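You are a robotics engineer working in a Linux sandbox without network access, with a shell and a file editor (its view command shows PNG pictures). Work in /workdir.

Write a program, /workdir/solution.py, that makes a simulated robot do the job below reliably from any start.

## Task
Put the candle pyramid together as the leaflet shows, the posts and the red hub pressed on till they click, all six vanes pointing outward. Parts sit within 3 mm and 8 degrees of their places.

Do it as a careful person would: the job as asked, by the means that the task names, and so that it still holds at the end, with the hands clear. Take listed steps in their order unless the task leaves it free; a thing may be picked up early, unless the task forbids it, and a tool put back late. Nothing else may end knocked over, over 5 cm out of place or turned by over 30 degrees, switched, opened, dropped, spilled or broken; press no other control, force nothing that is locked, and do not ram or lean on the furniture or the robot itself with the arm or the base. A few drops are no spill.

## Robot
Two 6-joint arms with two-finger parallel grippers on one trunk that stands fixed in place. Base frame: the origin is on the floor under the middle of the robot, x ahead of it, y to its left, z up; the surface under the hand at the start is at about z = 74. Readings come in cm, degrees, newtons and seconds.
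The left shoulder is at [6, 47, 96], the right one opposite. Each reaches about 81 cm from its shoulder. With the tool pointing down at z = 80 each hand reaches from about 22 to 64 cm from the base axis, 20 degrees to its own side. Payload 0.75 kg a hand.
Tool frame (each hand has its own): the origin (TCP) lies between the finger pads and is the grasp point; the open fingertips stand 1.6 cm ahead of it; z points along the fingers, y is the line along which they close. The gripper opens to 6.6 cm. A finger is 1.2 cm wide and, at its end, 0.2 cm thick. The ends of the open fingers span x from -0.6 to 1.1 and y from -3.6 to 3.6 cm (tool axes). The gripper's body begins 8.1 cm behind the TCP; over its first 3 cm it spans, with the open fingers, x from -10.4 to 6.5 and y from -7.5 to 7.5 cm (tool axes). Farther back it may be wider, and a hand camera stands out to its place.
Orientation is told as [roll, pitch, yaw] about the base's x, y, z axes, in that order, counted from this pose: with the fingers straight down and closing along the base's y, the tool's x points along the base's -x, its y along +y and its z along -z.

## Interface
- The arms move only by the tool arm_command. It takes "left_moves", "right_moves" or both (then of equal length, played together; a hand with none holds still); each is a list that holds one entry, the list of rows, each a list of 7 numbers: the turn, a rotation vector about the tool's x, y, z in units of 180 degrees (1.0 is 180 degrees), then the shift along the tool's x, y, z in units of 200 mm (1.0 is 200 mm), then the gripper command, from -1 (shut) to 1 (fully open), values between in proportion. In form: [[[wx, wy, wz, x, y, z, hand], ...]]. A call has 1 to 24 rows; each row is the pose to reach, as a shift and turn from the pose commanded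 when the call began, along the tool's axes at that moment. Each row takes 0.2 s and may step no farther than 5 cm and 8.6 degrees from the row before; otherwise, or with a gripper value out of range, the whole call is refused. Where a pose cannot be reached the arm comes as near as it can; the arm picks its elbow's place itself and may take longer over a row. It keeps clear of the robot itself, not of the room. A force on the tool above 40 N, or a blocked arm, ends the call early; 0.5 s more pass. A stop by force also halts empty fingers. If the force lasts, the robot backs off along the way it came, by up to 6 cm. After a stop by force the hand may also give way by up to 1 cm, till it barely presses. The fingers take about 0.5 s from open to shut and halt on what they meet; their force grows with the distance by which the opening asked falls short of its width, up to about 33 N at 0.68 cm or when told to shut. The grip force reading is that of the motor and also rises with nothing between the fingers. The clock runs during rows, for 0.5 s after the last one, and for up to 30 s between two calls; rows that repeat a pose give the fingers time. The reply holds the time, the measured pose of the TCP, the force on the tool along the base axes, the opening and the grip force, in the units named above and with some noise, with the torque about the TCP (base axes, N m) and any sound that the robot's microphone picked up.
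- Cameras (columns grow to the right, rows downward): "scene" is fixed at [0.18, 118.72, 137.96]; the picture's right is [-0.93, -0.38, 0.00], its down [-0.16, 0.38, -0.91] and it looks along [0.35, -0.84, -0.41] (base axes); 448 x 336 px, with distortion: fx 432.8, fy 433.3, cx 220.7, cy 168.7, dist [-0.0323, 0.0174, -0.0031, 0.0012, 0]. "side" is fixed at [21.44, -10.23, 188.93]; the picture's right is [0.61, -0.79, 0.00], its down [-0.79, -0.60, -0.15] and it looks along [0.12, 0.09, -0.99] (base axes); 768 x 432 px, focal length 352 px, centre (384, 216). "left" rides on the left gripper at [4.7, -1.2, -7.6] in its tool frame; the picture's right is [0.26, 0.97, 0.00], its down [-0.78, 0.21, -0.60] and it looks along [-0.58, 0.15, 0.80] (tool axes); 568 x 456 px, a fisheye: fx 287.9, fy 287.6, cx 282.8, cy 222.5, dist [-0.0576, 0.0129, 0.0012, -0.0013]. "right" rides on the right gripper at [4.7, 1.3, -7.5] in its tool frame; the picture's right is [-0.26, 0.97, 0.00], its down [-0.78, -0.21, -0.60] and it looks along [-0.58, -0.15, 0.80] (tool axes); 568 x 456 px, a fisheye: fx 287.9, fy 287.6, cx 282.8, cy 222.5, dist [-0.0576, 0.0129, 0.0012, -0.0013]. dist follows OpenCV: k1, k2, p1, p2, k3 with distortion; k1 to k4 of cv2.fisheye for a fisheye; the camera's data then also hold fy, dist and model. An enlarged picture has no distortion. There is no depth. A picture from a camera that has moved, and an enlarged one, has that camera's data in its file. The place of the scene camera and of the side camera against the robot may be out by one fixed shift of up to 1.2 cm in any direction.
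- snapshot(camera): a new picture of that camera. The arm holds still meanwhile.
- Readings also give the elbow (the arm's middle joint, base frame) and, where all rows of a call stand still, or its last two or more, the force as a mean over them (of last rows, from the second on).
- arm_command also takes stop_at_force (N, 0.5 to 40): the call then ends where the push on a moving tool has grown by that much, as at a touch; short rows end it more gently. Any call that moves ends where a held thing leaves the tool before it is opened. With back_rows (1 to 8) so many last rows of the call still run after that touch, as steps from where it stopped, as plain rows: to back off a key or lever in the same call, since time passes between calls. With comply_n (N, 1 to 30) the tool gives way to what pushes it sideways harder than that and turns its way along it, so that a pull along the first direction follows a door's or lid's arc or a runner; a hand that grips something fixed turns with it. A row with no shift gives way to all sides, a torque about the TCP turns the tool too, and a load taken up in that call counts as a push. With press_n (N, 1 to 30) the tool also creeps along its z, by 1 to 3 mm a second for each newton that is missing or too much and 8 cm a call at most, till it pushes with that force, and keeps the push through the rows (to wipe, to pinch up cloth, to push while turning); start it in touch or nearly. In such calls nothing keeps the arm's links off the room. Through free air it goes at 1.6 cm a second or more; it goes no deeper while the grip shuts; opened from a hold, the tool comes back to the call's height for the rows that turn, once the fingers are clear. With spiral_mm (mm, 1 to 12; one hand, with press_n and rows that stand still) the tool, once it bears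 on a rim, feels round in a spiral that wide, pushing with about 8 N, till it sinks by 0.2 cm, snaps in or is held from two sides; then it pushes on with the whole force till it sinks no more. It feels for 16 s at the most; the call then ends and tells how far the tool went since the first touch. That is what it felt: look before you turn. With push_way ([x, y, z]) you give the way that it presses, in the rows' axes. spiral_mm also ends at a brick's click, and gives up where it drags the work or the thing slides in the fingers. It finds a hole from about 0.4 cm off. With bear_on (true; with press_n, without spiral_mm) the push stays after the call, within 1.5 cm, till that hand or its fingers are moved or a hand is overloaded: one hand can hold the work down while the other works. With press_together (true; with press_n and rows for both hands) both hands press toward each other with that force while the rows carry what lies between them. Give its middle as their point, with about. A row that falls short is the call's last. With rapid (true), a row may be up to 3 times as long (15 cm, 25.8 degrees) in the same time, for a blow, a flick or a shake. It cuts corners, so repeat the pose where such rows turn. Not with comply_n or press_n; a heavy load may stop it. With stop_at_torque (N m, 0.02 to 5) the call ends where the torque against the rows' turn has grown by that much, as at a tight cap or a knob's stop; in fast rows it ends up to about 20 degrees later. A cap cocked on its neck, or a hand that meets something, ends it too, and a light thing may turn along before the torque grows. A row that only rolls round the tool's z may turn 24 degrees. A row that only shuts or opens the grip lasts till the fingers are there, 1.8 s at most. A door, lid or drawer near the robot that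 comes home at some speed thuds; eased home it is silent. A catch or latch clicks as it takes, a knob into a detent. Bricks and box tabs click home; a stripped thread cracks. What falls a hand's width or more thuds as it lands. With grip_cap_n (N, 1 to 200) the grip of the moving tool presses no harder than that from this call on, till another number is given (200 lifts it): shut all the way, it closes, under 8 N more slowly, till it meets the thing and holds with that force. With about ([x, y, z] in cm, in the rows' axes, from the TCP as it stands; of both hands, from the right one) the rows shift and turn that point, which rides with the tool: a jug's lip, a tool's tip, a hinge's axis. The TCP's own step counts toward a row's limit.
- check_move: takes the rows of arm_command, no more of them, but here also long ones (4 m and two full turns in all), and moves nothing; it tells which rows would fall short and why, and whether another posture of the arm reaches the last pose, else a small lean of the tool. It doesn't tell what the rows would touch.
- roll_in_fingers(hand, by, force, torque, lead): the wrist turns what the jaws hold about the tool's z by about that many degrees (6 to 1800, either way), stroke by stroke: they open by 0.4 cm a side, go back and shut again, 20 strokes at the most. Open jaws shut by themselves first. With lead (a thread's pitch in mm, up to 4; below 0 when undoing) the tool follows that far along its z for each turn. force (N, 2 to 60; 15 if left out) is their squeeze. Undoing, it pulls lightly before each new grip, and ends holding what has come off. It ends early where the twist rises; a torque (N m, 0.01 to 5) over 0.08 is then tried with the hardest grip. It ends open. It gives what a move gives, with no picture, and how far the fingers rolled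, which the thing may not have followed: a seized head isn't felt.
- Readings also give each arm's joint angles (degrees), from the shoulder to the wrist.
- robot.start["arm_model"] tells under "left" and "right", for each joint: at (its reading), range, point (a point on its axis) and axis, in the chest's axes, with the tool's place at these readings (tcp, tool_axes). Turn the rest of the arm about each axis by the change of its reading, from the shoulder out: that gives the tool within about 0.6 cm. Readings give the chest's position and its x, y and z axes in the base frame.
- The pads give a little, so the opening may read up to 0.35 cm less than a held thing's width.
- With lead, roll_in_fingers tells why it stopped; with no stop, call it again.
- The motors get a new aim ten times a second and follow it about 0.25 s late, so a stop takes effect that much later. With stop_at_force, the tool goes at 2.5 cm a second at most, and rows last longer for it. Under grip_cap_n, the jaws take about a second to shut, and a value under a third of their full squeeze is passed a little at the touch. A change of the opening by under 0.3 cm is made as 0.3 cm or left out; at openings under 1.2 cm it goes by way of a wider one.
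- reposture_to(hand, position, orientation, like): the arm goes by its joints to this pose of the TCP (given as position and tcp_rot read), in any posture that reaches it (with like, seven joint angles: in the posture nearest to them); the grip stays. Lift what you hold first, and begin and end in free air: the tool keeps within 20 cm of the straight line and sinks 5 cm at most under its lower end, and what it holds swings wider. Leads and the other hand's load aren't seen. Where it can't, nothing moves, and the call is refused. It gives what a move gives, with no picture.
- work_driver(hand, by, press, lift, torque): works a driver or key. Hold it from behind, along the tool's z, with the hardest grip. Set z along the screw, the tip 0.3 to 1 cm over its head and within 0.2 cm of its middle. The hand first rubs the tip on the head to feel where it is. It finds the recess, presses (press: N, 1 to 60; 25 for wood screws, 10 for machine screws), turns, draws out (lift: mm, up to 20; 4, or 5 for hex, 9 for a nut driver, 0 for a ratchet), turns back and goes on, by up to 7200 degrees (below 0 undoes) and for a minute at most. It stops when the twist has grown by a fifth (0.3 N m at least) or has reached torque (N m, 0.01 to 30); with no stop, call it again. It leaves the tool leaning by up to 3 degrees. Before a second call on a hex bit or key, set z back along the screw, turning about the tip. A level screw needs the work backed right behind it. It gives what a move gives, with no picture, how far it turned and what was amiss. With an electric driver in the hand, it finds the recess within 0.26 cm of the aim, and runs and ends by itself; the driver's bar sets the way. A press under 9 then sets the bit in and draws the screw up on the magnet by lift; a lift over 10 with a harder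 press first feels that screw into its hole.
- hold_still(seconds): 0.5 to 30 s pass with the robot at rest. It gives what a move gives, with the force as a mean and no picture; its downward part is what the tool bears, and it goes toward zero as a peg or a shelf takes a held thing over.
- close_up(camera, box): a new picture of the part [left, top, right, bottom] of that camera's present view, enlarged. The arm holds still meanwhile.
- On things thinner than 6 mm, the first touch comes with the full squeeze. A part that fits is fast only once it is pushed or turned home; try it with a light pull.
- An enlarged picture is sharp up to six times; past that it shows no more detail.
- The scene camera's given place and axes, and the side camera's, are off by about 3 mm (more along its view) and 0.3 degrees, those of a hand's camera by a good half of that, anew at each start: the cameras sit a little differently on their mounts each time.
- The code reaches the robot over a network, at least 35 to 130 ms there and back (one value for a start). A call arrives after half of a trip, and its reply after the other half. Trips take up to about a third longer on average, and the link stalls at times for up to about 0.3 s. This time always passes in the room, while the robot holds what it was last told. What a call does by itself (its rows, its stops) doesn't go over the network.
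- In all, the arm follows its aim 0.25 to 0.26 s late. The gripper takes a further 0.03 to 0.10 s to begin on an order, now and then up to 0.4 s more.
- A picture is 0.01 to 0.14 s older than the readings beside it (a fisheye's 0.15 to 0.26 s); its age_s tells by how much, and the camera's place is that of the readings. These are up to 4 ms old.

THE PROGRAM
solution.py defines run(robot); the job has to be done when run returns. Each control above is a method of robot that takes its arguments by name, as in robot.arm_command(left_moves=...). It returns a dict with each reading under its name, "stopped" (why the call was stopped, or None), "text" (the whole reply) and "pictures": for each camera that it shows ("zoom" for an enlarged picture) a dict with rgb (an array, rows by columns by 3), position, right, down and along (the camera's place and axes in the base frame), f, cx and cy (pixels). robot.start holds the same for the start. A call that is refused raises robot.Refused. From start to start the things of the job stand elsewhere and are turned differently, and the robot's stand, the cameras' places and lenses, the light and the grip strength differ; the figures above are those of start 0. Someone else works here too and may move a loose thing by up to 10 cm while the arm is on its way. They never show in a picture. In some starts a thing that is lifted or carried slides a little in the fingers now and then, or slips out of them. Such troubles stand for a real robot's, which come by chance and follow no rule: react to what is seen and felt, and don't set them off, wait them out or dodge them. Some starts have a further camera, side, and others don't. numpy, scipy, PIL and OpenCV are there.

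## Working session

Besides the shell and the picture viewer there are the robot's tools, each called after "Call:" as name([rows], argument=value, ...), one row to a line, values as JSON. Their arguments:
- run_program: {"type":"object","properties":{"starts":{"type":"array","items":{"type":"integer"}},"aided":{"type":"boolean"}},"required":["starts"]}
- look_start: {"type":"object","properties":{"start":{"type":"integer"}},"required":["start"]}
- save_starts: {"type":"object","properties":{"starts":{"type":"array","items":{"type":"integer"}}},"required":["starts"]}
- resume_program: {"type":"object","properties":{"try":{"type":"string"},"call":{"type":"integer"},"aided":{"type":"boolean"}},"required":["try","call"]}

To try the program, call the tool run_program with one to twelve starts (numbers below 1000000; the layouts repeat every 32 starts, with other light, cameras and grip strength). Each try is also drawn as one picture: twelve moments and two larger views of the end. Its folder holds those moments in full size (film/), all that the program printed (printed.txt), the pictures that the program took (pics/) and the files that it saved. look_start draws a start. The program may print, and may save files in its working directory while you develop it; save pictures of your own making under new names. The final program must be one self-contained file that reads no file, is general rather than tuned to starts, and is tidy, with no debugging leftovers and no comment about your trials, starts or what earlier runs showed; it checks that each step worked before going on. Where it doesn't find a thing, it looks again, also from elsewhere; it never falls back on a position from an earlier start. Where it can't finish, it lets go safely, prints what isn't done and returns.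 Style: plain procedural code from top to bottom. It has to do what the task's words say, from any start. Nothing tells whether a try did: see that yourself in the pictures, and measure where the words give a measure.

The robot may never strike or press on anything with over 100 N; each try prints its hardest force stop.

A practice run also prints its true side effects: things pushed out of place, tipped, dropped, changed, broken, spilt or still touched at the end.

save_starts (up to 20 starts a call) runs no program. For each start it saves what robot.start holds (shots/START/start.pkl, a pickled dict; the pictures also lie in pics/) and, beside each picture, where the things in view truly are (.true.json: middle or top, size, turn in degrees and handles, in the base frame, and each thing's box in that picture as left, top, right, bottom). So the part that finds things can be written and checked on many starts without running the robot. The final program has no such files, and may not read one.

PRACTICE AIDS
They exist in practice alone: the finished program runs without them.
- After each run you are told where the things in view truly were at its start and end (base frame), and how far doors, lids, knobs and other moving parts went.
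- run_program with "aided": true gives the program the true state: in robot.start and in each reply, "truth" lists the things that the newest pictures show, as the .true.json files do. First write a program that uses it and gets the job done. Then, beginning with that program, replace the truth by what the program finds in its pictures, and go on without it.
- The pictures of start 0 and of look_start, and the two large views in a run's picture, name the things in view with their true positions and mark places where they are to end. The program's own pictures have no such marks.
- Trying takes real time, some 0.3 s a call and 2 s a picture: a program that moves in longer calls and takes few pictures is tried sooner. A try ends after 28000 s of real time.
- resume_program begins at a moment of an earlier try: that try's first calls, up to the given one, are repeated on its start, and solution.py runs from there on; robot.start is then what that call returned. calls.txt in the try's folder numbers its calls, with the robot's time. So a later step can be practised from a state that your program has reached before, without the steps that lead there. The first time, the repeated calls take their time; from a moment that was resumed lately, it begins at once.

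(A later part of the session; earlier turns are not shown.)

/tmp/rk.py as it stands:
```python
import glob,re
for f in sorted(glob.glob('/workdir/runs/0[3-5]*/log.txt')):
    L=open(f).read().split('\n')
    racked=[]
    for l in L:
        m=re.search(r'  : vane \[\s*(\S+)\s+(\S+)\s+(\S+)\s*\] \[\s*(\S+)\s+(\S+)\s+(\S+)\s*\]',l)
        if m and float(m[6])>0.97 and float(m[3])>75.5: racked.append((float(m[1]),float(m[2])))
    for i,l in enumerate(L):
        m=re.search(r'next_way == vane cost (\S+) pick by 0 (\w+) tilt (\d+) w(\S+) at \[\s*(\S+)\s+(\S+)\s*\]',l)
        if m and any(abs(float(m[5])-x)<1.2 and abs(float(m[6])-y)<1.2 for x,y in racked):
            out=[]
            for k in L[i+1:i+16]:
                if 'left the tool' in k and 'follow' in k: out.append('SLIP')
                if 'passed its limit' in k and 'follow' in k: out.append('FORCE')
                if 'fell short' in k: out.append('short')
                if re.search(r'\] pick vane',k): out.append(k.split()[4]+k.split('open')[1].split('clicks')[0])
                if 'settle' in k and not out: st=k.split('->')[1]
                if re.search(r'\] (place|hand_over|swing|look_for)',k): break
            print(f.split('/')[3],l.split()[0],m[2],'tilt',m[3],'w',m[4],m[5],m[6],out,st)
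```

```bash
cd /workdir && sed -i "s/out=\[\]/out=[]; st=''/" /tmp/rk.py && python3 /tmp/rk.py
```

```text
031_start1 [447 right tilt 16 w 1.2/1.2 52. -19. ['True [6.55, 1.08] '] 
031_start10 [472 right tilt 46 w 1.2/1.2 53. -19. ['True [6.59, 1.09] '] 
031_start10 [655 right tilt 46 w 1.2/1.2 60. -19. ['True [2.5, 1.09] '] 
031_start4 [465 right tilt 1 w 1.2/1.2 47. -24. ['True [6.58, 1.08] '] 
031_start4 [556 right tilt 1 w 1.2/1.2 40. -39. ['True [6.58, 1.08] '] 
031_start5 [400 right tilt 31 w 1.2/1.2 52. -14. ['True [6.58, 1.07] '] 
031_start5 [433 right tilt 46 w 1.2/1.2 59. -29. ['True [6.58, 1.1] '] 
031_start5 [477 right tilt 46 w 1.2/1.2 45. -14. ['True [2.42, 1.1] '] 
031_start6 [412 right tilt 2 w 1.2/1.2 47. -25. ['True [6.6, 1.09] '] 
031_start6 [443 right tilt 16 w 1.2/1.2 40. -25. ['True [6.6, 1.09] '] 
031_start7 [472 right tilt 16 w 1.2/1.2 51. -19. ['True [6.6, 1.08] '] 
031_start7 [505 right tilt 16 w 1.2/1.2 44. -19. ['True [6.6, 1.08] '] 
031_start7 [545 right tilt 21 w 1.6/1.2 58. -19. ['short', 'True [2.42, 1.12] '] 
032_start10 [439 right tilt 45 w 1.2/1.2 53. -19. ['True [6.59, 1.09] ']  [-23.  21. -15.] [ 4. -2.  4.]
032_start10 [568 right tilt 31 w 1.2/1.2 60. -19. ['True [2.42, 1.09] ']  [-6. 11. -1.] [ 0. -1.  2.]
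032_start14 [532 right tilt 31 w 1.2/1.2 58. -34. ['True [4.41, 1.09] ']  [-15.   7. -19.] [ 5. -2.  5.]
032_start14 [567 right tilt 46 w 1.2/1.2 51. -34. ['True [6.59, 1.09] ']  [-20.  37. -20.] [ 3. -5.  6.]
032_start3 [463 right tilt 16 w 1.2/1.2 57. -44. ['True [6.58, 1.09] ']  [  1.   5. -11.] [-6. -1.  4.]
032_start33 [477 right tilt 16 w 1.2/1.2 52. -19. ['True [6.59, 1.07] ']  [13. -5. -3.] [-6. -3.  1.]
032_start38 [375 right tilt 1 w 1.2/1.2 47. -25. ['True [6.59, 1.09] ']  [-4.  1. -7.] [0. 0. 2.]
032_start38 [406 right tilt 17 w 1.2/1.2 40. -25. ['True [6.59, 1.09] ']  [-2.  1.  0.] [-4. -3.  4.]
032_start7 [408 right tilt 16 w 1.2/1.2 51. -19. ['True [6.6, 1.08] ']  [ 3.  1. -6.] [-6. -3.  3.]
032_start7 [436 right tilt 16 w 1.2/1.2 44. -19. ['True [6.6, 1.08] ']  [-9.  6. -9.] [6. 2. 1.]
032_start7 [478 right tilt 16 w 1.2/1.2 58. -19. ['True [6.6, 1.08] ']  [-3.  6. -9.] [-9. -4.  1.]
032_start9 [391 right tilt 16 w 1.2/1.2 50. -29. ['True [6.58, 1.08] ']  [  1.   8. -12.] [-9. -4.  5.]
039_start17 [505 right tilt 31 w 1.2/1.2 59. -19. ['True [6.55, 1.09] ']  [-1. 24. -2.] [-3. -4.  8.]
039_start18 [437 right tilt 31 w 1.2/1.2 45. -20. ['True [6.6, 1.09] ']  [  3.  -1. -10.] [-5. -3.  2.]
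039_start19 [507 right tilt 16 w 1.2/1.2 47. -39. ['True [6.6, 1.08] ']  [ 6. -6. -9.] [ 1. -1.  2.]
039_start20 [391 right tilt 46 w 1.2/1.2 50. -15. ['True [6.59, 1.09] ']  [-20.  -2. -17.] [0. 0. 2.]
039_start20 [421 right tilt 47 w 1.2/1.2 57. -15. ['True [6.59, 1.09] ']  [-20.   7. -14.] [8. 0. 1.]
039_start21 [447 right tilt 16 w 1.2/1.2 45. -20. ['True [6.59, 1.1] ']  [-5. -1. -9.] [-6. -5.  5.]
039_start22 [391 right tilt 1 w 1.2/1.2 51. -25. ['True [6.58, 1.09] ']  [ 6. -7. -2.] [2. 1. 2.]
039_start22 [451 right tilt 16 w 1.2/1.2 44. -25. ['True [6.58, 1.09] ']  [-11.   6.  -7.] [-3. -1.  2.]
039_start22 [482 right tilt 17 w 1.2/1.2 58. -25. ['True [6.58, 1.09] ']  [4. 7. 6.] [-1. -1.  4.]
039_start24 [395 right tilt 17 w 1.2/1.2 47. -20. ['True [6.58, 1.07] ']  [  5. -10.  -7.] [ 2.  1. -0.]
039_start25 [492 right tilt 46 w 1.2/1.2 45. -29. ['True [2.5, 1.09] ']  [-14.  21. -20.] [ 1. -5.  7.]
039_start27 [439 right tilt 16 w 1.2/1.2 45. -19. ['True [6.58, 1.09] ']  [ 1.  7. -3.] [-5. -5.  3.]
040_start28 [747 right tilt 36 w 4.2/4.2 70. -19. ['True [6.6, 4.05] ', 'FORCE']  [-0. 10.  8.] [-8. -2.  2.]
040_start28 [818 right tilt 43 w 1.1/1.1 69. -19. ['SLIP', 'True [6.6, 0.0] ']  [ 6. -3.  1.] [-3. -3.  2.]
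040_start28 [837 right tilt 42 w 1.1/1.1 70. -19. ['short', 'True [6.6, 1.08] ']  [ 5.  1. -5.] [-8. -5.  2.]
040_start29 [412 right tilt 16 w 1.2/1.2 52. -20. ['True [6.58, 1.1] ']  [6. 6. 4.] [1. 1. 2.]
040_start29 [442 right tilt 16 w 1.2/1.2 52. -34. ['True [6.58, 1.08] ']  [ 7. -4. 12.] [ 1. -1.  7.]
040_start29 [474 right tilt 46 w 1.2/1.2 45. -20. ['True [6.58, 1.1] ']  [ -9.  19. -10.] [ 3. -1.  3.]
040_start29 [577 right tilt 16 w 1.2/1.2 59. -20. ['True [2.49, 1.08] ']  [-16.  -3. -11.] [ 7.  2. -0.]
040_start31 [402 right tilt 1 w 1.2/1.2 53. -25. ['True [6.58, 1.08] ']  [-3.  3.  3.] [-7. -4.  2.]
040_start35 [431 right tilt 16 w 1.2/1.2 57. -44. ['True [6.58, 1.09] ']  [10. -8.  7.] [ 2. -1.  3.]
040_start50 [409 right tilt 16 w 1.2/1.2 45. -20. ['True [6.58, 1.09] ']  [ 0. -0. -2.] [-6. -4.  4.]
040_start53 [480 right tilt 16 w 1.2/1.2 45. -20. ['True [6.58, 1.09] ']  [-11.  -2.  -9.] [ 4.  2. -2.]
040_start54 [390 right tilt 2 w 1.2/1.2 51. -25. ['True [6.58, 1.08] ']  [ 8. -6.  8.] [-7. -3.  1.]
040_start54 [475 right tilt 16 w 1.2/1.2 44. -25. ['True [6.58, 1.08] ']  [13. -6. -5.] [ 1. -0.  4.]
040_start54 [502 right tilt 17 w 1.2/1.2 58. -25. ['True [6.58, 1.08] ']  [-4.  2. -7.] [5. 2. 1.]
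040_start57 [579 right tilt 31 w 1.2/1.2 45. -29. ['True [2.5, 1.08] ']  [ -8.   1. -14.] [3. 1. 2.]
042_start65 [439 right tilt 16 w 1.2/1.2 52. -19. ['True [6.59, 1.1] ']  [ -8.  -3. -11.] [5. 3. 2.]
042_start67 [446 right tilt 16 w 1.2/1.2 57. -44. ['True [6.59, 1.08] ']  [ 2.  1. -9.] [ 0. -0.  5.]
042_start69 [422 right tilt 46 w 1.2/1.2 52. -14. ['True [6.6, 1.1] ']  [-20.   6. -14.] [ 7.  2. -0.]
042_start69 [468 right tilt 46 w 1.2/1.2 59. -29. ['True [6.6, 1.1] ']  [-21.  36. -17.] [ 7. -3.  2.]
042_start69 [510 right tilt 46 w 1.2/1.2 45. -14. ['True [6.6, 1.09] ']  [ -7.   3. -16.] [-6. -4.  7.]
042_start73 [454 right tilt 32 w 1.2/1.2 50. -29. ['True [6.58, 1.07] ']  [  9.  -3. -10.] [-8. -2.  4.]
042_start85 [458 right tilt 16 w 1.2/1.2 45. -20. ['True [6.58, 1.08] ']  [-2. -4. -9.] [-4. -3.  2.]
042_start86 [418 right tilt 2 w 1.2/1.2 51. -25. ['True [6.6, 1.1] ']  [ 2. -1.  2.] [ 2. -0.  3.]
042_start86 [451 right tilt 16 w 1.2/1.2 44. -25. ['True [6.6, 1.1] ']  [-5. -5. -6.] [-5. -2.  3.]
042_start86 [480 right tilt 16 w 1.6/1.2 58. -25. ['short', 'True [6.6, 1.13] ']  [ -1.   0. -21.] [-6. -3.  9.]
051_start100 [391 right tilt 1 w 1.2/1.2 47. -24. ['True [6.59, 1.07] ']  [-6. -1. -7.] [-5. -3.  2.]
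051_start100 [530 right tilt 16 w 1.2/1.2 40. -39. ['True [6.57, 1.07] ']  [-5.  6. -1.] [ 4. -0. -2.]
051_start105 [403 right tilt 16 w 1.2/1.2 50. -29. ['True [6.58, 1.09] ']  [ -7.  11. -14.] [ 4. -2.  2.]
051_start70 [391 right tilt 1 w 1.2/1.2 47. -25. ['True [6.58, 1.09] ']  [10. -2.  7.] [ 1. -1.  2.]
051_start70 [424 right tilt 16 w 1.2/1.2 40. -25. ['True [6.58, 1.09] ']  [-7. -3. -2.] [ 3.  0. -1.]
051_start71 [406 right tilt 16 w 1.2/1.2 51. -19. ['True [6.58, 1.1] ']  [ 8. 11. -2.] [-4. -4.  6.]
051_start71 [437 right tilt 16 w 1.2/1.2 44. -19. ['True [6.58, 1.07] ']  [-5. 10. -5.] [-1. -2.  5.]
051_start71 [477 right tilt 31 w 1.2/1.2 58. -19. ['True [6.58, 1.07] ']  [-12.   0. -14.] [8. 2. 2.]
051_start74 [464 right tilt 46 w 1.2/1.2 52. -19. ['True [6.59, 1.09] ']  [-23.  30. -20.] [-6. -7. 10.]
051_start74 [554 right tilt 31 w 1.2/1.2 60. -19. ['True [2.5, 1.09] ']  [ -0. -10.  -1.] [-9. -4.  2.]
051_start76 [509 right tilt 34 w 1.6/1.2 64. -29. ['short', 'True [6.57, 1.09] ', 'FORCE']  [-15.  19. -43.] [-16.  -6.  13.]
051_start76 [534 right tilt 44 w 1.6/1.2 64. -29. ['FORCE', 'True [6.57, 1.09] ', 'FORCE']  [ -7.   3. -21.] [-2. -1.  6.]
051_start78 [450 right tilt 31 w 1.2/1.2 58. -34. ['True [6.57, 1.06] ']  [ -5.   8. -13.] [-10.  -3.   8.]
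051_start78 [480 right tilt 46 w 1.2/1.2 51. -34. ['True [6.57, 1.1] ']  [ -6.  27. -14.] [-1. -4.  9.]
053_start108 [405 right tilt 32 w 1.2/1.2 64. -29. ['True [6.58, 1.08] ']  [-5. 16. -4.] [-13.  -4.   5.]
053_start117 [391 right tilt 17 w 1.2/1.2 45. -19. ['True [6.6, 1.09] ']  [-5.  1. -9.] [1. 1. 1.]
053_start124 [562 right tilt 43 w 1.1/1.1 70. -19. ['SLIP', 'True [6.59, 0.0] ']  [-1.  0.  1.] [-6. -3.  4.]
053_start124 [584 right tilt 34 w 4.2/4.2 70. -19. ['True [6.59, 4.05] ', 'FORCE']  [-0. -8. -3.] [-9. -2.  3.]
053_start124 [691 right tilt 42 w 1.1/1.1 70. -19. ['short', 'True [6.59, 1.08] ', 'SLIP']  [-8. 12. -1.] [-5. -4.  4.]
053_start124 [718 right tilt 34 w 3.1/3.1 70. -19. ['SLIP', 'True [6.59, 0.0] ']  [-1. -5. -4.] [-9. -4.  2.]
053_start81 [461 right tilt 46 w 1.2/1.2 59. -19. ['True [6.58, 1.09] ']  [-18.  10. -15.] [ 9. -1.  1.]
053_start82 [532 right tilt 17 w 1.2/1.2 45. -20. ['True [2.68, 1.08] ']  [-4.  4. -4.] [-4. -2.  1.]
053_start83 [450 right tilt 1 w 1.2/1.2 47. -39. ['True [6.59, 1.09] ']  [ 2.  1. -5.] [ 2. -1.  2.]
053_start84 [418 right tilt 46 w 1.2/1.2 50. -15. ['True [6.59, 1.09] ']  [-6. -6. -8.] [-2.  1. -1.]
053_start84 [470 right tilt 46 w 1.2/1.2 57. -15. ['True [6.59, 1.09] ']  [-17.   8. -10.] [10.  2. -2.]
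053_start88 [414 right tilt 16 w 1.2/1.2 47. -20. ['True [6.57, 1.08] ']  [12.  5. -7.] [-2. -2.  4.]
```

```bash
cd /workdir && cat src/j_act.py src/l_place.py src/o_mend.py
```

```text
# ------------------------------------------------------------- getting around

SIGHT = unit([-0.26, 0, 0.96])
VIEW_TURNS = np.array([tool_turn(tilt, heading, roll) for heading in range(-180, 180, 12)
                       for roll, tilts in ((0, (-10, 5, 20, 35, 50, 62)), (180, (20, 35, 50, 65, 80))) for tilt in tilts])


def go(world, arm, goal, span=None):
    """Takes the arm round everything to a posture. Where the wrist is straight, it goes by its joints."""
    span = arm.span if span is None else span
    width = arm.opening if arm.load else max(span, arm.opening)
    path = next(filter(None, (route(world, arm, goal, width, margin) for margin in (2.0, 1.3, 0.7))), None)
    if path is None:
        other = other_arm(world, arm)
        return not other.load and not is_parked(other) and goal is not arm.rest and park(world, other) and go(world, arm, goal, span)
    pending = []
    for a, b in zip([arm.q, *path], path):
        steps = np.linspace(a, b, 60)
        straight = np.flatnonzero(abs(steps[:, 4]) < 8)
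        if len(straight):
            entry, way_out = steps[max(straight[0] - 1, 0)], steps[min(straight[-1] + 1, 59)]
            if straight[0] and follow(arm, pending + [entry], rest=0, span=span):
                return False
            if any(anchor(arm, q) for q in np.linspace(entry, way_out, int(travel(arm, entry, way_out) / 15) + 2)[1:]):
                return False
            pending = []
        pending.append(b)
    return not follow(arm, pending, span=span)


def glide(arm, T, pace, free=True):
    """Moves the tool straight to T."""
    path = straight_path(arm, arm.q, T)
    return "out of reach" if path is None else follow(arm, path, pace, free=free)


def is_parked(arm):
    return travel(arm, arm.q, arm.rest) < 3


def park(world, arm):
    return is_parked(arm) or go(world, arm, arm.rest)


def make_way(world, arm, q):
    """Parks the other arm if it is idle and near to the posture q of this one."""
    other = other_arm(world, arm)
    apart = cKDTree(arm_cloud(other, other.q, 0)[::8]).query(arm_cloud(arm, q, 0)[::8])[0].min()
    if apart < 10 and not other.load:
        park(world, other)


def viewpoint(world, arm, points, dip, distances=(17, 21, 27), shown=()):
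    """A posture from which the arm's camera sees the points, looking down by about dip."""
    focus, room = points.mean(0), room_for(world, arm)
    sights = np.tile(VIEW_TURNS @ SIGHT, (len(distances), 1))
    eyes = focus - sights * np.repeat(distances, len(VIEW_TURNS))[:, None]
    poses = np.tile(np.eye(4), (len(eyes), 1, 1))
    poses[:, :3, :3] = np.tile(VIEW_TURNS, (len(distances), 1, 1))
    poses[:, :3, 3] = eyes - poses[:, :3, :3] @ arm.mount[:3, 3]
    q, costs = easiest_postures(arm.shoulder, poses)
    costs = 0.5 * costs + norm(eyes - focus, axis=1) / 8 + ((np.degrees(np.arcsin(-sights[:, 2])) - dip) / 14) ** 2
    costs += np.nan_to_num(norm(q - arm.q, axis=1)) / 200
    other = other_arm(world, arm)
    pieces = np.concatenate([hand_solid(round(other.opening, 1)).planes @ inv(other.pose)]
                            + [SOLIDS[p.kind].planes @ inv(pose_of(p)) for p in world.parts if p not in shown])
    ahead = Record(table=room.table, cloud=apply(shifted(other.pose, -4 * EZ), hand_solid(3).cloud).astype(np.float32))
    best, goal, rooms = np.inf, None, [room, ahead, *sweep_of_vanes(world)]
    for k in np.argsort(costs):
        if costs[k] >= best:
            break
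        cost = costs[k] + 6 * hidden(points, eyes[k], pieces).mean()
        if cost < best and all(arm_gap(r, arm, q[k], FULL_OPENING, arm.load) > 2.4 for r in rooms):
            best, goal = cost, q[k]
    return goal


def watch(world, arm, points, dip, distances=(17, 21, 27), shown=()):
    """Takes an arm to where its camera sees the points."""
    goal = viewpoint(world, arm, points, dip, distances, shown)
    return goal is not None and go(world, arm, goal, None if arm.load else FULL_OPENING)


# ---------------------------------------------------------- putting a part in

GONE = Record(aside=ORIGIN, height=np.inf, lean=np.inf)


def look_at_seat(world, arm, part):
    return look(arm, np.vstack([corners_of(carrier_of(world, part.kind)),
                                apply(pose_of(part), [ORIGIN, 1.5 * MIDDLES[part.kind]])]), 20)


def see_seat(world, part, seat, arms, widest):
    """Sees a held part and its seat together. Returns the pose that it is to take as its hand reckons, or None."""
    mark, slack = carrier_of(world, part.kind), (0.8, 0.8, 6, 0.5, 0.5, 0.4)
    views = [look_at_seat(world, arm, part) for arm in arms]
    fits = (refit(world, [view], mark, slack, 2.0, widest * (mark.kind != "base")) for view in views[::-1])
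    found = next((found for found in fits if found.sure), None)
    if not found:
        mark.lost = True
        return None
    believe(world, mark, found.pose)
    below, above = guess_for(world, views, mark, slack), guess_for(world, views, part, HOLD_SLACK)
    fit(views, [below, above], view_slack=(1, 1, 1, 0.3, 0.3, 0.3))
    if above.score < 0.2:
        return None
    part.grip = inv(part.holder.pose) @ above.pose
    return motion_of(part.kind, above.pose, below.pose @ seat) @ above.pose


def see_amiss(world, part, seat, arms):
    """Sees how a part lies in its seat, since under load the hand is not where it reads.

    Returns its pose, how far its tip is off, less what a wrong depth in the picture explains, and its lean;
    or GONE if the seat is plain to see and the part is not; or None if the pictures tell nothing."""
    mark, tip, verdict = carrier_of(world, part.kind), tip_of(part.kind), None
    for arm in arms[::-1]:
        views = [look_at_seat(world, arm, part)]
        below = refit(world, views, mark, (3, 3, 6, 1, 1, 1), 2.0, 30 * (mark.kind != "base" and not part.holder))
        if below.score > 0.45 and not part.holder:
            believe(world, mark, below.pose)
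        above = refit(world, views, part, HOLD_SLACK if part.holder is arm else (5, 5, 5, 0.6, 0.6, 0.6), 1.2)
        if below.sure and above.sure:
            goal = motion_of(part.kind, above.pose, below.pose @ seat) @ above.pose
            off, sight = apply(above.pose, tip) - apply(goal, tip), unit(goal[:3, 3] - views[0].pose[:3, 3])
            height = off[2] - sight[2] * (off[:2] @ sight[:2]) / (sight[:2] @ sight[:2] + 0.3)
            return Record(pose=above.pose, aside=off * [1, 1, 0], height=height, lean=norm(turn_of(inv(goal) @ above.pose)))
        if below.score > 0.45 and above.count > 40:
            verdict = GONE
    return verdict


def tip_of(kind):
    """The point of a part that enters first."""
    return -STEPS[kind].depth * EZ * (kind not in ("crown", "hub", "candle"))


def step_to(part, goal, height, free=True):
    """Steers the part's tip, or the crown's three holes, to a height over its place. Returns the most that is then amiss."""
    tips = np.array([seat[:3, 3] for seat in STEPS["post"].seats] if part.kind == "crown" else [tip_of(part.kind)])
    aims = apply(goal, tips + height * EZ)
    steer(part.holder, apply(pose_of(part), tips), aims - apply(pose_of(part), tips), free)
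    miss = apply(pose_of(part), tips) - aims
    return Record(aside=norm(miss[:, :2], axis=1).max(), height=miss[:, 2].max())


def lower_in(part, goal):
    """Brings the tip close over its hole, and then half a centimetre into it.

    The crown only goes onto the points of its pins and slides down by itself: in the hand it would lever the posts out."""
    depth = STEPS[part.kind].depth
    for height in (depth + 0.5, depth + 0.25):
        miss = step_to(part, goal, height)
    for _ in range(4):
        if miss.aside > (0.05 if part.kind in ("vane", "hub") else 0.08) or miss.height > 0.2:
            miss = step_to(part, goal, depth + 0.15)
    step_to(part, goal, depth - 0.15, False)
    if part.kind != "crown" and 0.05 < step_to(part, goal, depth - 0.55, False).height < 0.45:
        step_to(part, goal, depth - 0.8, False)


def has_entered(kind, seen):
    if kind == "crown":
        return norm(seen.aside) < 0.16 and seen.lean < 1.6
    return norm(seen.aside) < 0.8 and seen.height < STEPS[kind].depth - 0.35


def hover(part, goal, height, free=True):
    return glide(part.holder, goal @ frame(height * EZ) @ inv(part.grip), 0.7, free=free)


def watch_seat(world, arm, part, seat):
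    """Takes a hand's camera to where it sees the part go in."""
    depth = STEPS[part.kind].depth
    around_tip = [polar(0.9, a, z) for a in (0, 120, 240) for z in (depth + 0.1, depth + 0.8)] + tip_of(part.kind)
    points = apply(pose_of(carrier_of(world, part.kind)) @ seat, around_tip)
    return watch(world, arm, points, 15 if part.kind == "hub" else 28, shown=[part])


def sink(world, part, seat, goal, arms):
    """Takes a part that has entered down to its seat. Returns False if it is seen to be stuck on the way."""
    for height in (0.25, 0.05) if part.kind in CLICKING else (0.2, -0.05, -0.25):
        step_to(part, goal, height, False)
    seen = part.kind not in CLICKING and see_amiss(world, part, seat, arms)
    return not seen or seen.height < 0.33


def enter(world, part, seat, arms):
    """Tries till the part is seen to be in its hole. Returns the pose that it is to take, or None."""
    kind, depth = part.kind, STEPS[part.kind].depth
    for attempt in range(5):
        goal = see_seat(world, part, seat, arms, 180 if attempt == 0 else 10)
        if goal is not None and attempt == 0:
            goal = None if hover(part, goal, HOVER[kind]) else see_seat(world, part, seat, arms, 0)
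        if goal is not None and kind == "crown":
            for height in np.arange(pose_of(part)[2, 3] - goal[2, 3] - 0.5, 2.3, -0.5):
                step_to(part, goal, height)
            goal = see_seat(world, part, seat, arms, 0)
        if goal is None:
            return None
        lower_in(part, goal)
        seen = see_amiss(world, part, seat, arms)
        if seen and has_entered(kind, seen) and (kind == "crown" or sink(world, part, seat, goal, arms)):
            return goal
        if part.holder.opening < EMPTY or hover(part, goal, depth + 1.1, False):
            return None
    return None


def press_home(world, part, arm, arms):
    """Pushes harder and harder till something is heard.

    The hub is kept in the middle by sight: a shaft that leans on the crown would lever the posts out."""
    start, clicks, aside, point = arm.q, arm.clicks, np.zeros(3), arm.pose[:3, 3]
    foot, play = np.r_[pose_of(part)[:2, 3], point[2]] if part.kind in CLICKING else point, PLAY * (part.kind == "post")
    for force in range(5, 30, 3):
        if push_down(arm, start, foot, force, play, aside) or arm.clicks != clicks or norm(arm.pose[:3, 3] - point) > 2.5:
            break
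        seen = part.kind == "hub" and see_amiss(world, part, STEPS["hub"].seats[0], arms)
        if seen:
            aside = np.clip(aside - seen.aside, -1.0, 1.0)
    push_down(arm, np.where(play, start, arm.q), foot, 0)


def place(world, part, way):
    """Puts the held part in, presses it home, lets go and checks how it sits."""
    arm, kind = part.holder, part.kind
    make_way(world, arm, way.stance.q)
    above = (nearest_posture(arm, shifted(way.stance.pose, (HOVER[kind] + more) * EZ), way.stance.q) for more in (1.3, 0))
    if not go(world, arm, next(q for q in above if q is not None)):
        return False
    if kind == "post":
        set_fingers(arm, 0, 2)
    helper, clicks = other_arm(world, arm), arm.clicks
    arms = [arm, helper] if watch_seat(world, helper, part, way.seat) else [arm]
    goal = enter(world, part, way.seat, arms)
    if goal is None:
        if arm.pose[2, 3] < way.stance.pose[2, 3] + HOVER[kind]:
            glide(arm, shifted(arm.pose, HOVER[kind] * EZ), 0.7, free=False)
        return False
    for _ in range(2):
        if kind in CLICKING and arm.clicks <= clicks:
            press_home(world, part, arm, arms)
    part.pressed = int(arm.clicks > clicks)
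    part.parent, part.holder, arm.load = carrier_of(world, kind), None, None
    part.seat = way.seat @ spin(turn_of(inv(pose_of(part.parent) @ way.seat) @ goal)[2] * (kind in ROUND) * EZ)
    let_go(arm)
    return part.pressed or sits_well(world, part, arms)


def is_home(kind, aside, height, lean):
    """Whether a part sits in its seat; one that has to click may still lack its last push."""
    return aside < 0.9 and height < (0.5 if kind in CLICKING else 0.27) and lean < 12


def sits_well(world, part, arms):
    """Looks at a part that was put in, if need be from elsewhere. One that is seen not to be home counts as loose again."""
    sights = []
    for arm in [None] + free_arms(world, pose_of(part)[:3, 3]):
        if arm is None or watch_seat(world, arm, part, part.seat):
            sights += filter(None, [see_amiss(world, part, part.seat, [arm] if arm else arms)])
            if any(is_home(part.kind, norm(seen.aside), seen.height, seen.lean) for seen in sights):
                return True
    if sights:
        poses = [seen.pose for seen in sights if seen is not GONE]
        for rider in riders(world, part)[::-1]:
            rider.pose, rider.parent, rider.lost = pose_of(rider), None, True
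        part.pose, part.parent, part.lost = poses[-1] if poses else pose_of(part), None, not poses
    return not sights


# ------------------------------------------------- turning the rotor or the base

def arc(part, T, by):
    """The tool's poses as it turns a part about its upright axis."""
    return [nudged(T, np.r_[a * EZ, ORIGIN], pose_of(part)[:3, 3]) for a in np.linspace(0, by, int(abs(by) / 4) + 2)[1:]]


def arc_path(arm, part, q, by):
    path = [q]
    for T in arc(part, links(arm.shoulder, q)[2], by):
        path.append(nearest_posture(arm, T, path[-1]))
        if path[-1] is None or abs(path[-1] - path[-2]).max() > 20 or abs(path[-1][4]) < 10:
            return None
    return path[1:]


def way_round(world, part, by):
    """The hand and the grasp with which to turn a part."""
    room, still = room_of(world), room_of(world, [part] + riders(world, part))
    spots = {"base": [cup @ T for cup in ring(8.8, 0, 3, 60) for T in spins("base")], "turntable": spins("turntable"),
             "hub": [vane.seat for vane in riders(world, part)]}[part.kind]
    grasps = [turned_grasp(g, spot) for g in HANDLES[part.kind] for spot in spots]
    starts = pose_of(part) @ np.array([g.pose for g in grasps])
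    ends = nudged(np.eye(4), np.r_[by * EZ, ORIGIN], pose_of(part)[:3, 3]) @ starts
    best = Record(cost=np.inf)
    for arm in [arm for arm in world.arms.values() if not arm.load]:
        q, costs = easiest_postures(arm.shoulder, starts)
        costs = costs + easiest_postures(arm.shoulder, ends)[1] + [g.cost for g in grasps]
        for k in np.argsort(costs):
            if costs[k] >= best.cost:
                break
            span, path = open_span(grasps[k].width), arc_path(arm, part, q[k], by)
            if path and all(arm_gap(still, arm, step, span) > 0.8 for step in path[::2]):
                cost = costs[k] + stance_cost(room, arm, q[k], span, 0) + stance_cost(still, arm, path[-1], span, 0)
                if cost < best.cost:
                    best = Record(cost=cost, arm=arm, grasp=grasps[k], q=q[k], by=by)
    return best


def swing(world, part, by):
    """Turns the base, the turntable or the hub by that much, or by as much of it as one stroke allows.

    The hub is driven by a blade between the open fingers: a grip would press the shaft against the crown."""
    slack = 9 * np.sign(by) * (part.kind == "hub")
    ways = [way_round(world, part, stroke + slack) for stroke in {by, *np.clip(by, [-70, -45, -25], [70, 45, 25])}]
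    way = min(ways, key=lambda w: w.cost - abs(getattr(w, "by", 0)) / 12)
    if np.isinf(way.cost):
        return False
    arm = way.arm
    if reach_for(world, arm, part, way.grasp, way.q) is None:
        return False
    if not slack:
        set_fingers(arm, 0, 5)
    path = arc_path(arm, part, arm.q, way.by)
    turned_round = arm.opening > EMPTY and path is not None and not follow(arm, path, 1.2, free=False)
    if turned_round:
        turn_in_mind(part, way.by - slack)
    let_go(arm, 0 if slack else 1.4)
    if part.kind == "base":
        watch(world, arm, apply(part.pose, BASE_RIM), 60, (32, 38), [part])
    found = refit(world, [look_at(arm, part)], part, (1, 1, 8, 0.6, 0.6, 0.4), 4.0 if part.kind == "base" else 2.0, 60)
    part.lost = found.score < 0.4
    if not part.lost:
        believe(world, part, found.pose)
    return turned_round


# ------------------------------------------------------------ when things go wrong

# The seated parts that a passing hand could knock out.
EXPOSED = ("vane", "candle")


def views_of(views, part):
    """The nearest views that have the part in them."""
    spot = apply(pose_of(part), MIDDLES[part.kind])
    showing = [view for view in views if in_sight(view, project(view, spot), 25)]
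    return sorted(showing, key=lambda view: norm(view.pose[:3, 3] - spot))[:6]


def find_base_again(world, views):
    base, spot = first_of(world, "base"), spot_base(views)
    if spot is not None:
        base.pose = shifted(base.pose, (spot - base.pose)[:3, 3] * [1, 1, 0])
        found = refit(world, views_of(views, base), base, (1, 1, 8, 1, 1, 0.2), 0, 60)
        if found.sure:
            base.pose, base.lost = found.pose, False


def seat_if_home(world, part):
    """A part that counts as loose but is seen in a free seat counts as seated."""
    carrier = carrier_of(world, part.kind)
    for seat in free_seats(world, part.kind) if is_seated(carrier) else []:
        off = inv(pose_of(carrier) @ seat) @ part.pose
        lean = angle(off[:3, 2], EZ) if part.kind in ROUND else min(norm(turn_of(off @ T)) for T in spins(part.kind))
        if is_home(part.kind, norm(off[:2, 3]), abs(off[2, 3]), lean):
            part.parent, part.seat = carrier, seat @ spin(turn_of(off)[2] * (part.kind in ROUND) * EZ)


def check_known(world, views):
    """Fits the known parts in the views. Loose ones that are gone count as lost; returns the doubtful seated ones."""
    base, doubtful = first_of(world, "base"), []
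    if base.lost:
        find_base_again(world, views)
    for part in [base] + [p for kind in STEPS for p in world.parts if p.kind == kind and not p.holder]:
        seeing = views_of(views, part)
        if len(seeing) < 2:
            continue
        carries = part.kind in ("base", "turntable", "hub") and not is_loose(part)
        found = refit(world, seeing, part, (4, 4, 6, 0.5, 0.5, 0.4), 0, 180 * carries * (part is not base), SHAPES)
        if found.count < 60:
            continue
        off = norm(apply(found.pose, found.pivot) - apply(pose_of(part), found.pivot))
        there = found.score > (LEAST_SCORE[part.kind] if part.lost and is_loose(part) else 0.33) and off < (0.6 if part.parent else 2)
        if there and (carries or is_loose(part)):
            believe(world, part, found.pose)
        part.lost = not there and not part.parent
        if there and is_loose(part):
            seat_if_home(world, part)
        if part.parent and not there and part.kind in EXPOSED:
            doubtful.append(part)
    return doubtful


def look_closer(world, parts):
    """Looks at seated parts from near by; those that are not home count as loose again."""
    for part in parts:
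        if part.parent:
            sits_well(world, part, [])


def look_for_lost(world):
    """Looks for what is lost: near where it was, then farther round. What stays lost is forgotten."""
    spots = np.array([pose_of(part)[:3, 3] for part in world.parts if part.lost] or [TABLE_SPOTS.mean(0)])
    apart = norm((TABLE_SPOTS[:, None] - spots)[..., :2], axis=2).min(1)
    views = []
    for radius, count in ((14, 4), (28, 6), (200, 10)):
        if any(part.lost for part in world.parts) or radius > 100:
            for arm in free_arms(world, spots[0])[:1 if radius < 20 else 2]:
                views += tour(world, arm, TABLE_SPOTS[apart < radius], count, (26, 42), [])
            look_closer(world, check_known(world, views))
            if take_stock(world, views) and not any(part.lost for part in world.parts):
                break
    world.parts = [part for part in world.parts if not (part.lost and is_loose(part))]
    for part in world.parts:
        part.lost = False


def set_down(world, arm):
    """Lays the held part on a free spot of the mat. Returns whether it did."""
    part, room, count = arm.load, room_for(world, arm), 3000
    turns = np.array([tool_turn(*a) for a in world.chance.uniform((-10, -180, -180), (70, 180, 180), (count, 3))])
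    poses = np.array([frame(ORIGIN, R @ part.grip[:3, :3]) for R in turns])
    poses[:, :2, 3] = world.chance.uniform(world.mat[0] + 8, np.minimum(world.mat[1] - 8, 62), (count, 2))
    poses[:, 2, 3] = world.table + 0.25 - (poses[:, 2, :3] @ SOLIDS[part.kind].corners.T).min(1)
    tools = poses @ inv(part.grip)
    q, strain = easiest_postures(arm.shoulder, tools)
    costs = strain + poses[:, 2, :3] @ MIDDLES[part.kind] + poses[:, 2, 3] + norm(tools[:, :3, 3] - arm.pose[:3, 3], axis=1) / 40
    costs -= np.minimum(cKDTree(room.cloud).query(poses[:, :3, 3])[0], 14) / 5
    for k in np.argsort(costs)[:np.isfinite(costs).sum()]:
        if gap(SOLIDS[part.kind], poses[k], room.cloud) >= FAR and stance_cost(room, arm, q[k], open_span(arm.opening), 4) < 1.5:
            if not go(world, arm, nearest_posture(arm, shifted(tools[k], 4 * EZ), q[k])) or glide(arm, tools[k], 1.0, free=False):
                return False
            part.pose, part.holder, part.lost, arm.load = pose_of(part), None, True, None
            let_go(arm)
            return True
    return False


def missing_clicks(world):
    seated = sum(part.kind in CLICKING and part.parent is not None for part in world.parts)
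    return seated - sum(arm.clicks for arm in world.arms.values())


def press_again(world):
    """Presses once more on what is likeliest to lack its click; on a post by way of the crown, once that is on."""
    part = min((p for p in world.parts if p.kind in CLICKING and p.parent), key=lambda p: p.pressed)
    part.pressed += 1
    top, turns = part, spins(part.kind)
    if part.kind == "post" and not free_seats(world, "crown"):
        top = first_of(world, "crown")
        turns = [spin((bearing_of(part.seat[:3, 3]) - bearing_of(top.seat[:3, 0])) * EZ)]
    grasps = [turned_grasp(grasp, T) for grasp in GRASPS[top.kind] if grasp.final for T in turns]
    poses, span = pose_of(top) @ np.array([grasp.pose for grasp in grasps]), open_span(max(grasp.width for grasp in grasps))
    stance, arm = min(((best_stance(room_of(world), arm, poses, span, 0, pushing=True), arm) for arm in world.arms.values()),
                      key=lambda pair: pair[0].cost)
    if stance.cost < np.inf and reach_for(world, arm, top, grasps[stance.index], stance.q):
        set_fingers(arm, 0, 5)
        press_home(world, top, arm, [arm])
        let_go(arm)


def inspect(world):
    """Looks at the finished pyramid from all round. Returns whether every part is still in its place."""
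    base = first_of(world, "base")
    points = apply(base.pose, [polar(8, bearing, z) for bearing in range(0, 360, 60) for z in (3, 19)])
    views = [view for arm in world.arms.values() for view in tour(world, arm, points, 4, (27, 40), [])]
    look_closer(world, check_known(world, views))
    return not any(free_seats(world, kind) for kind in STEPS)
```

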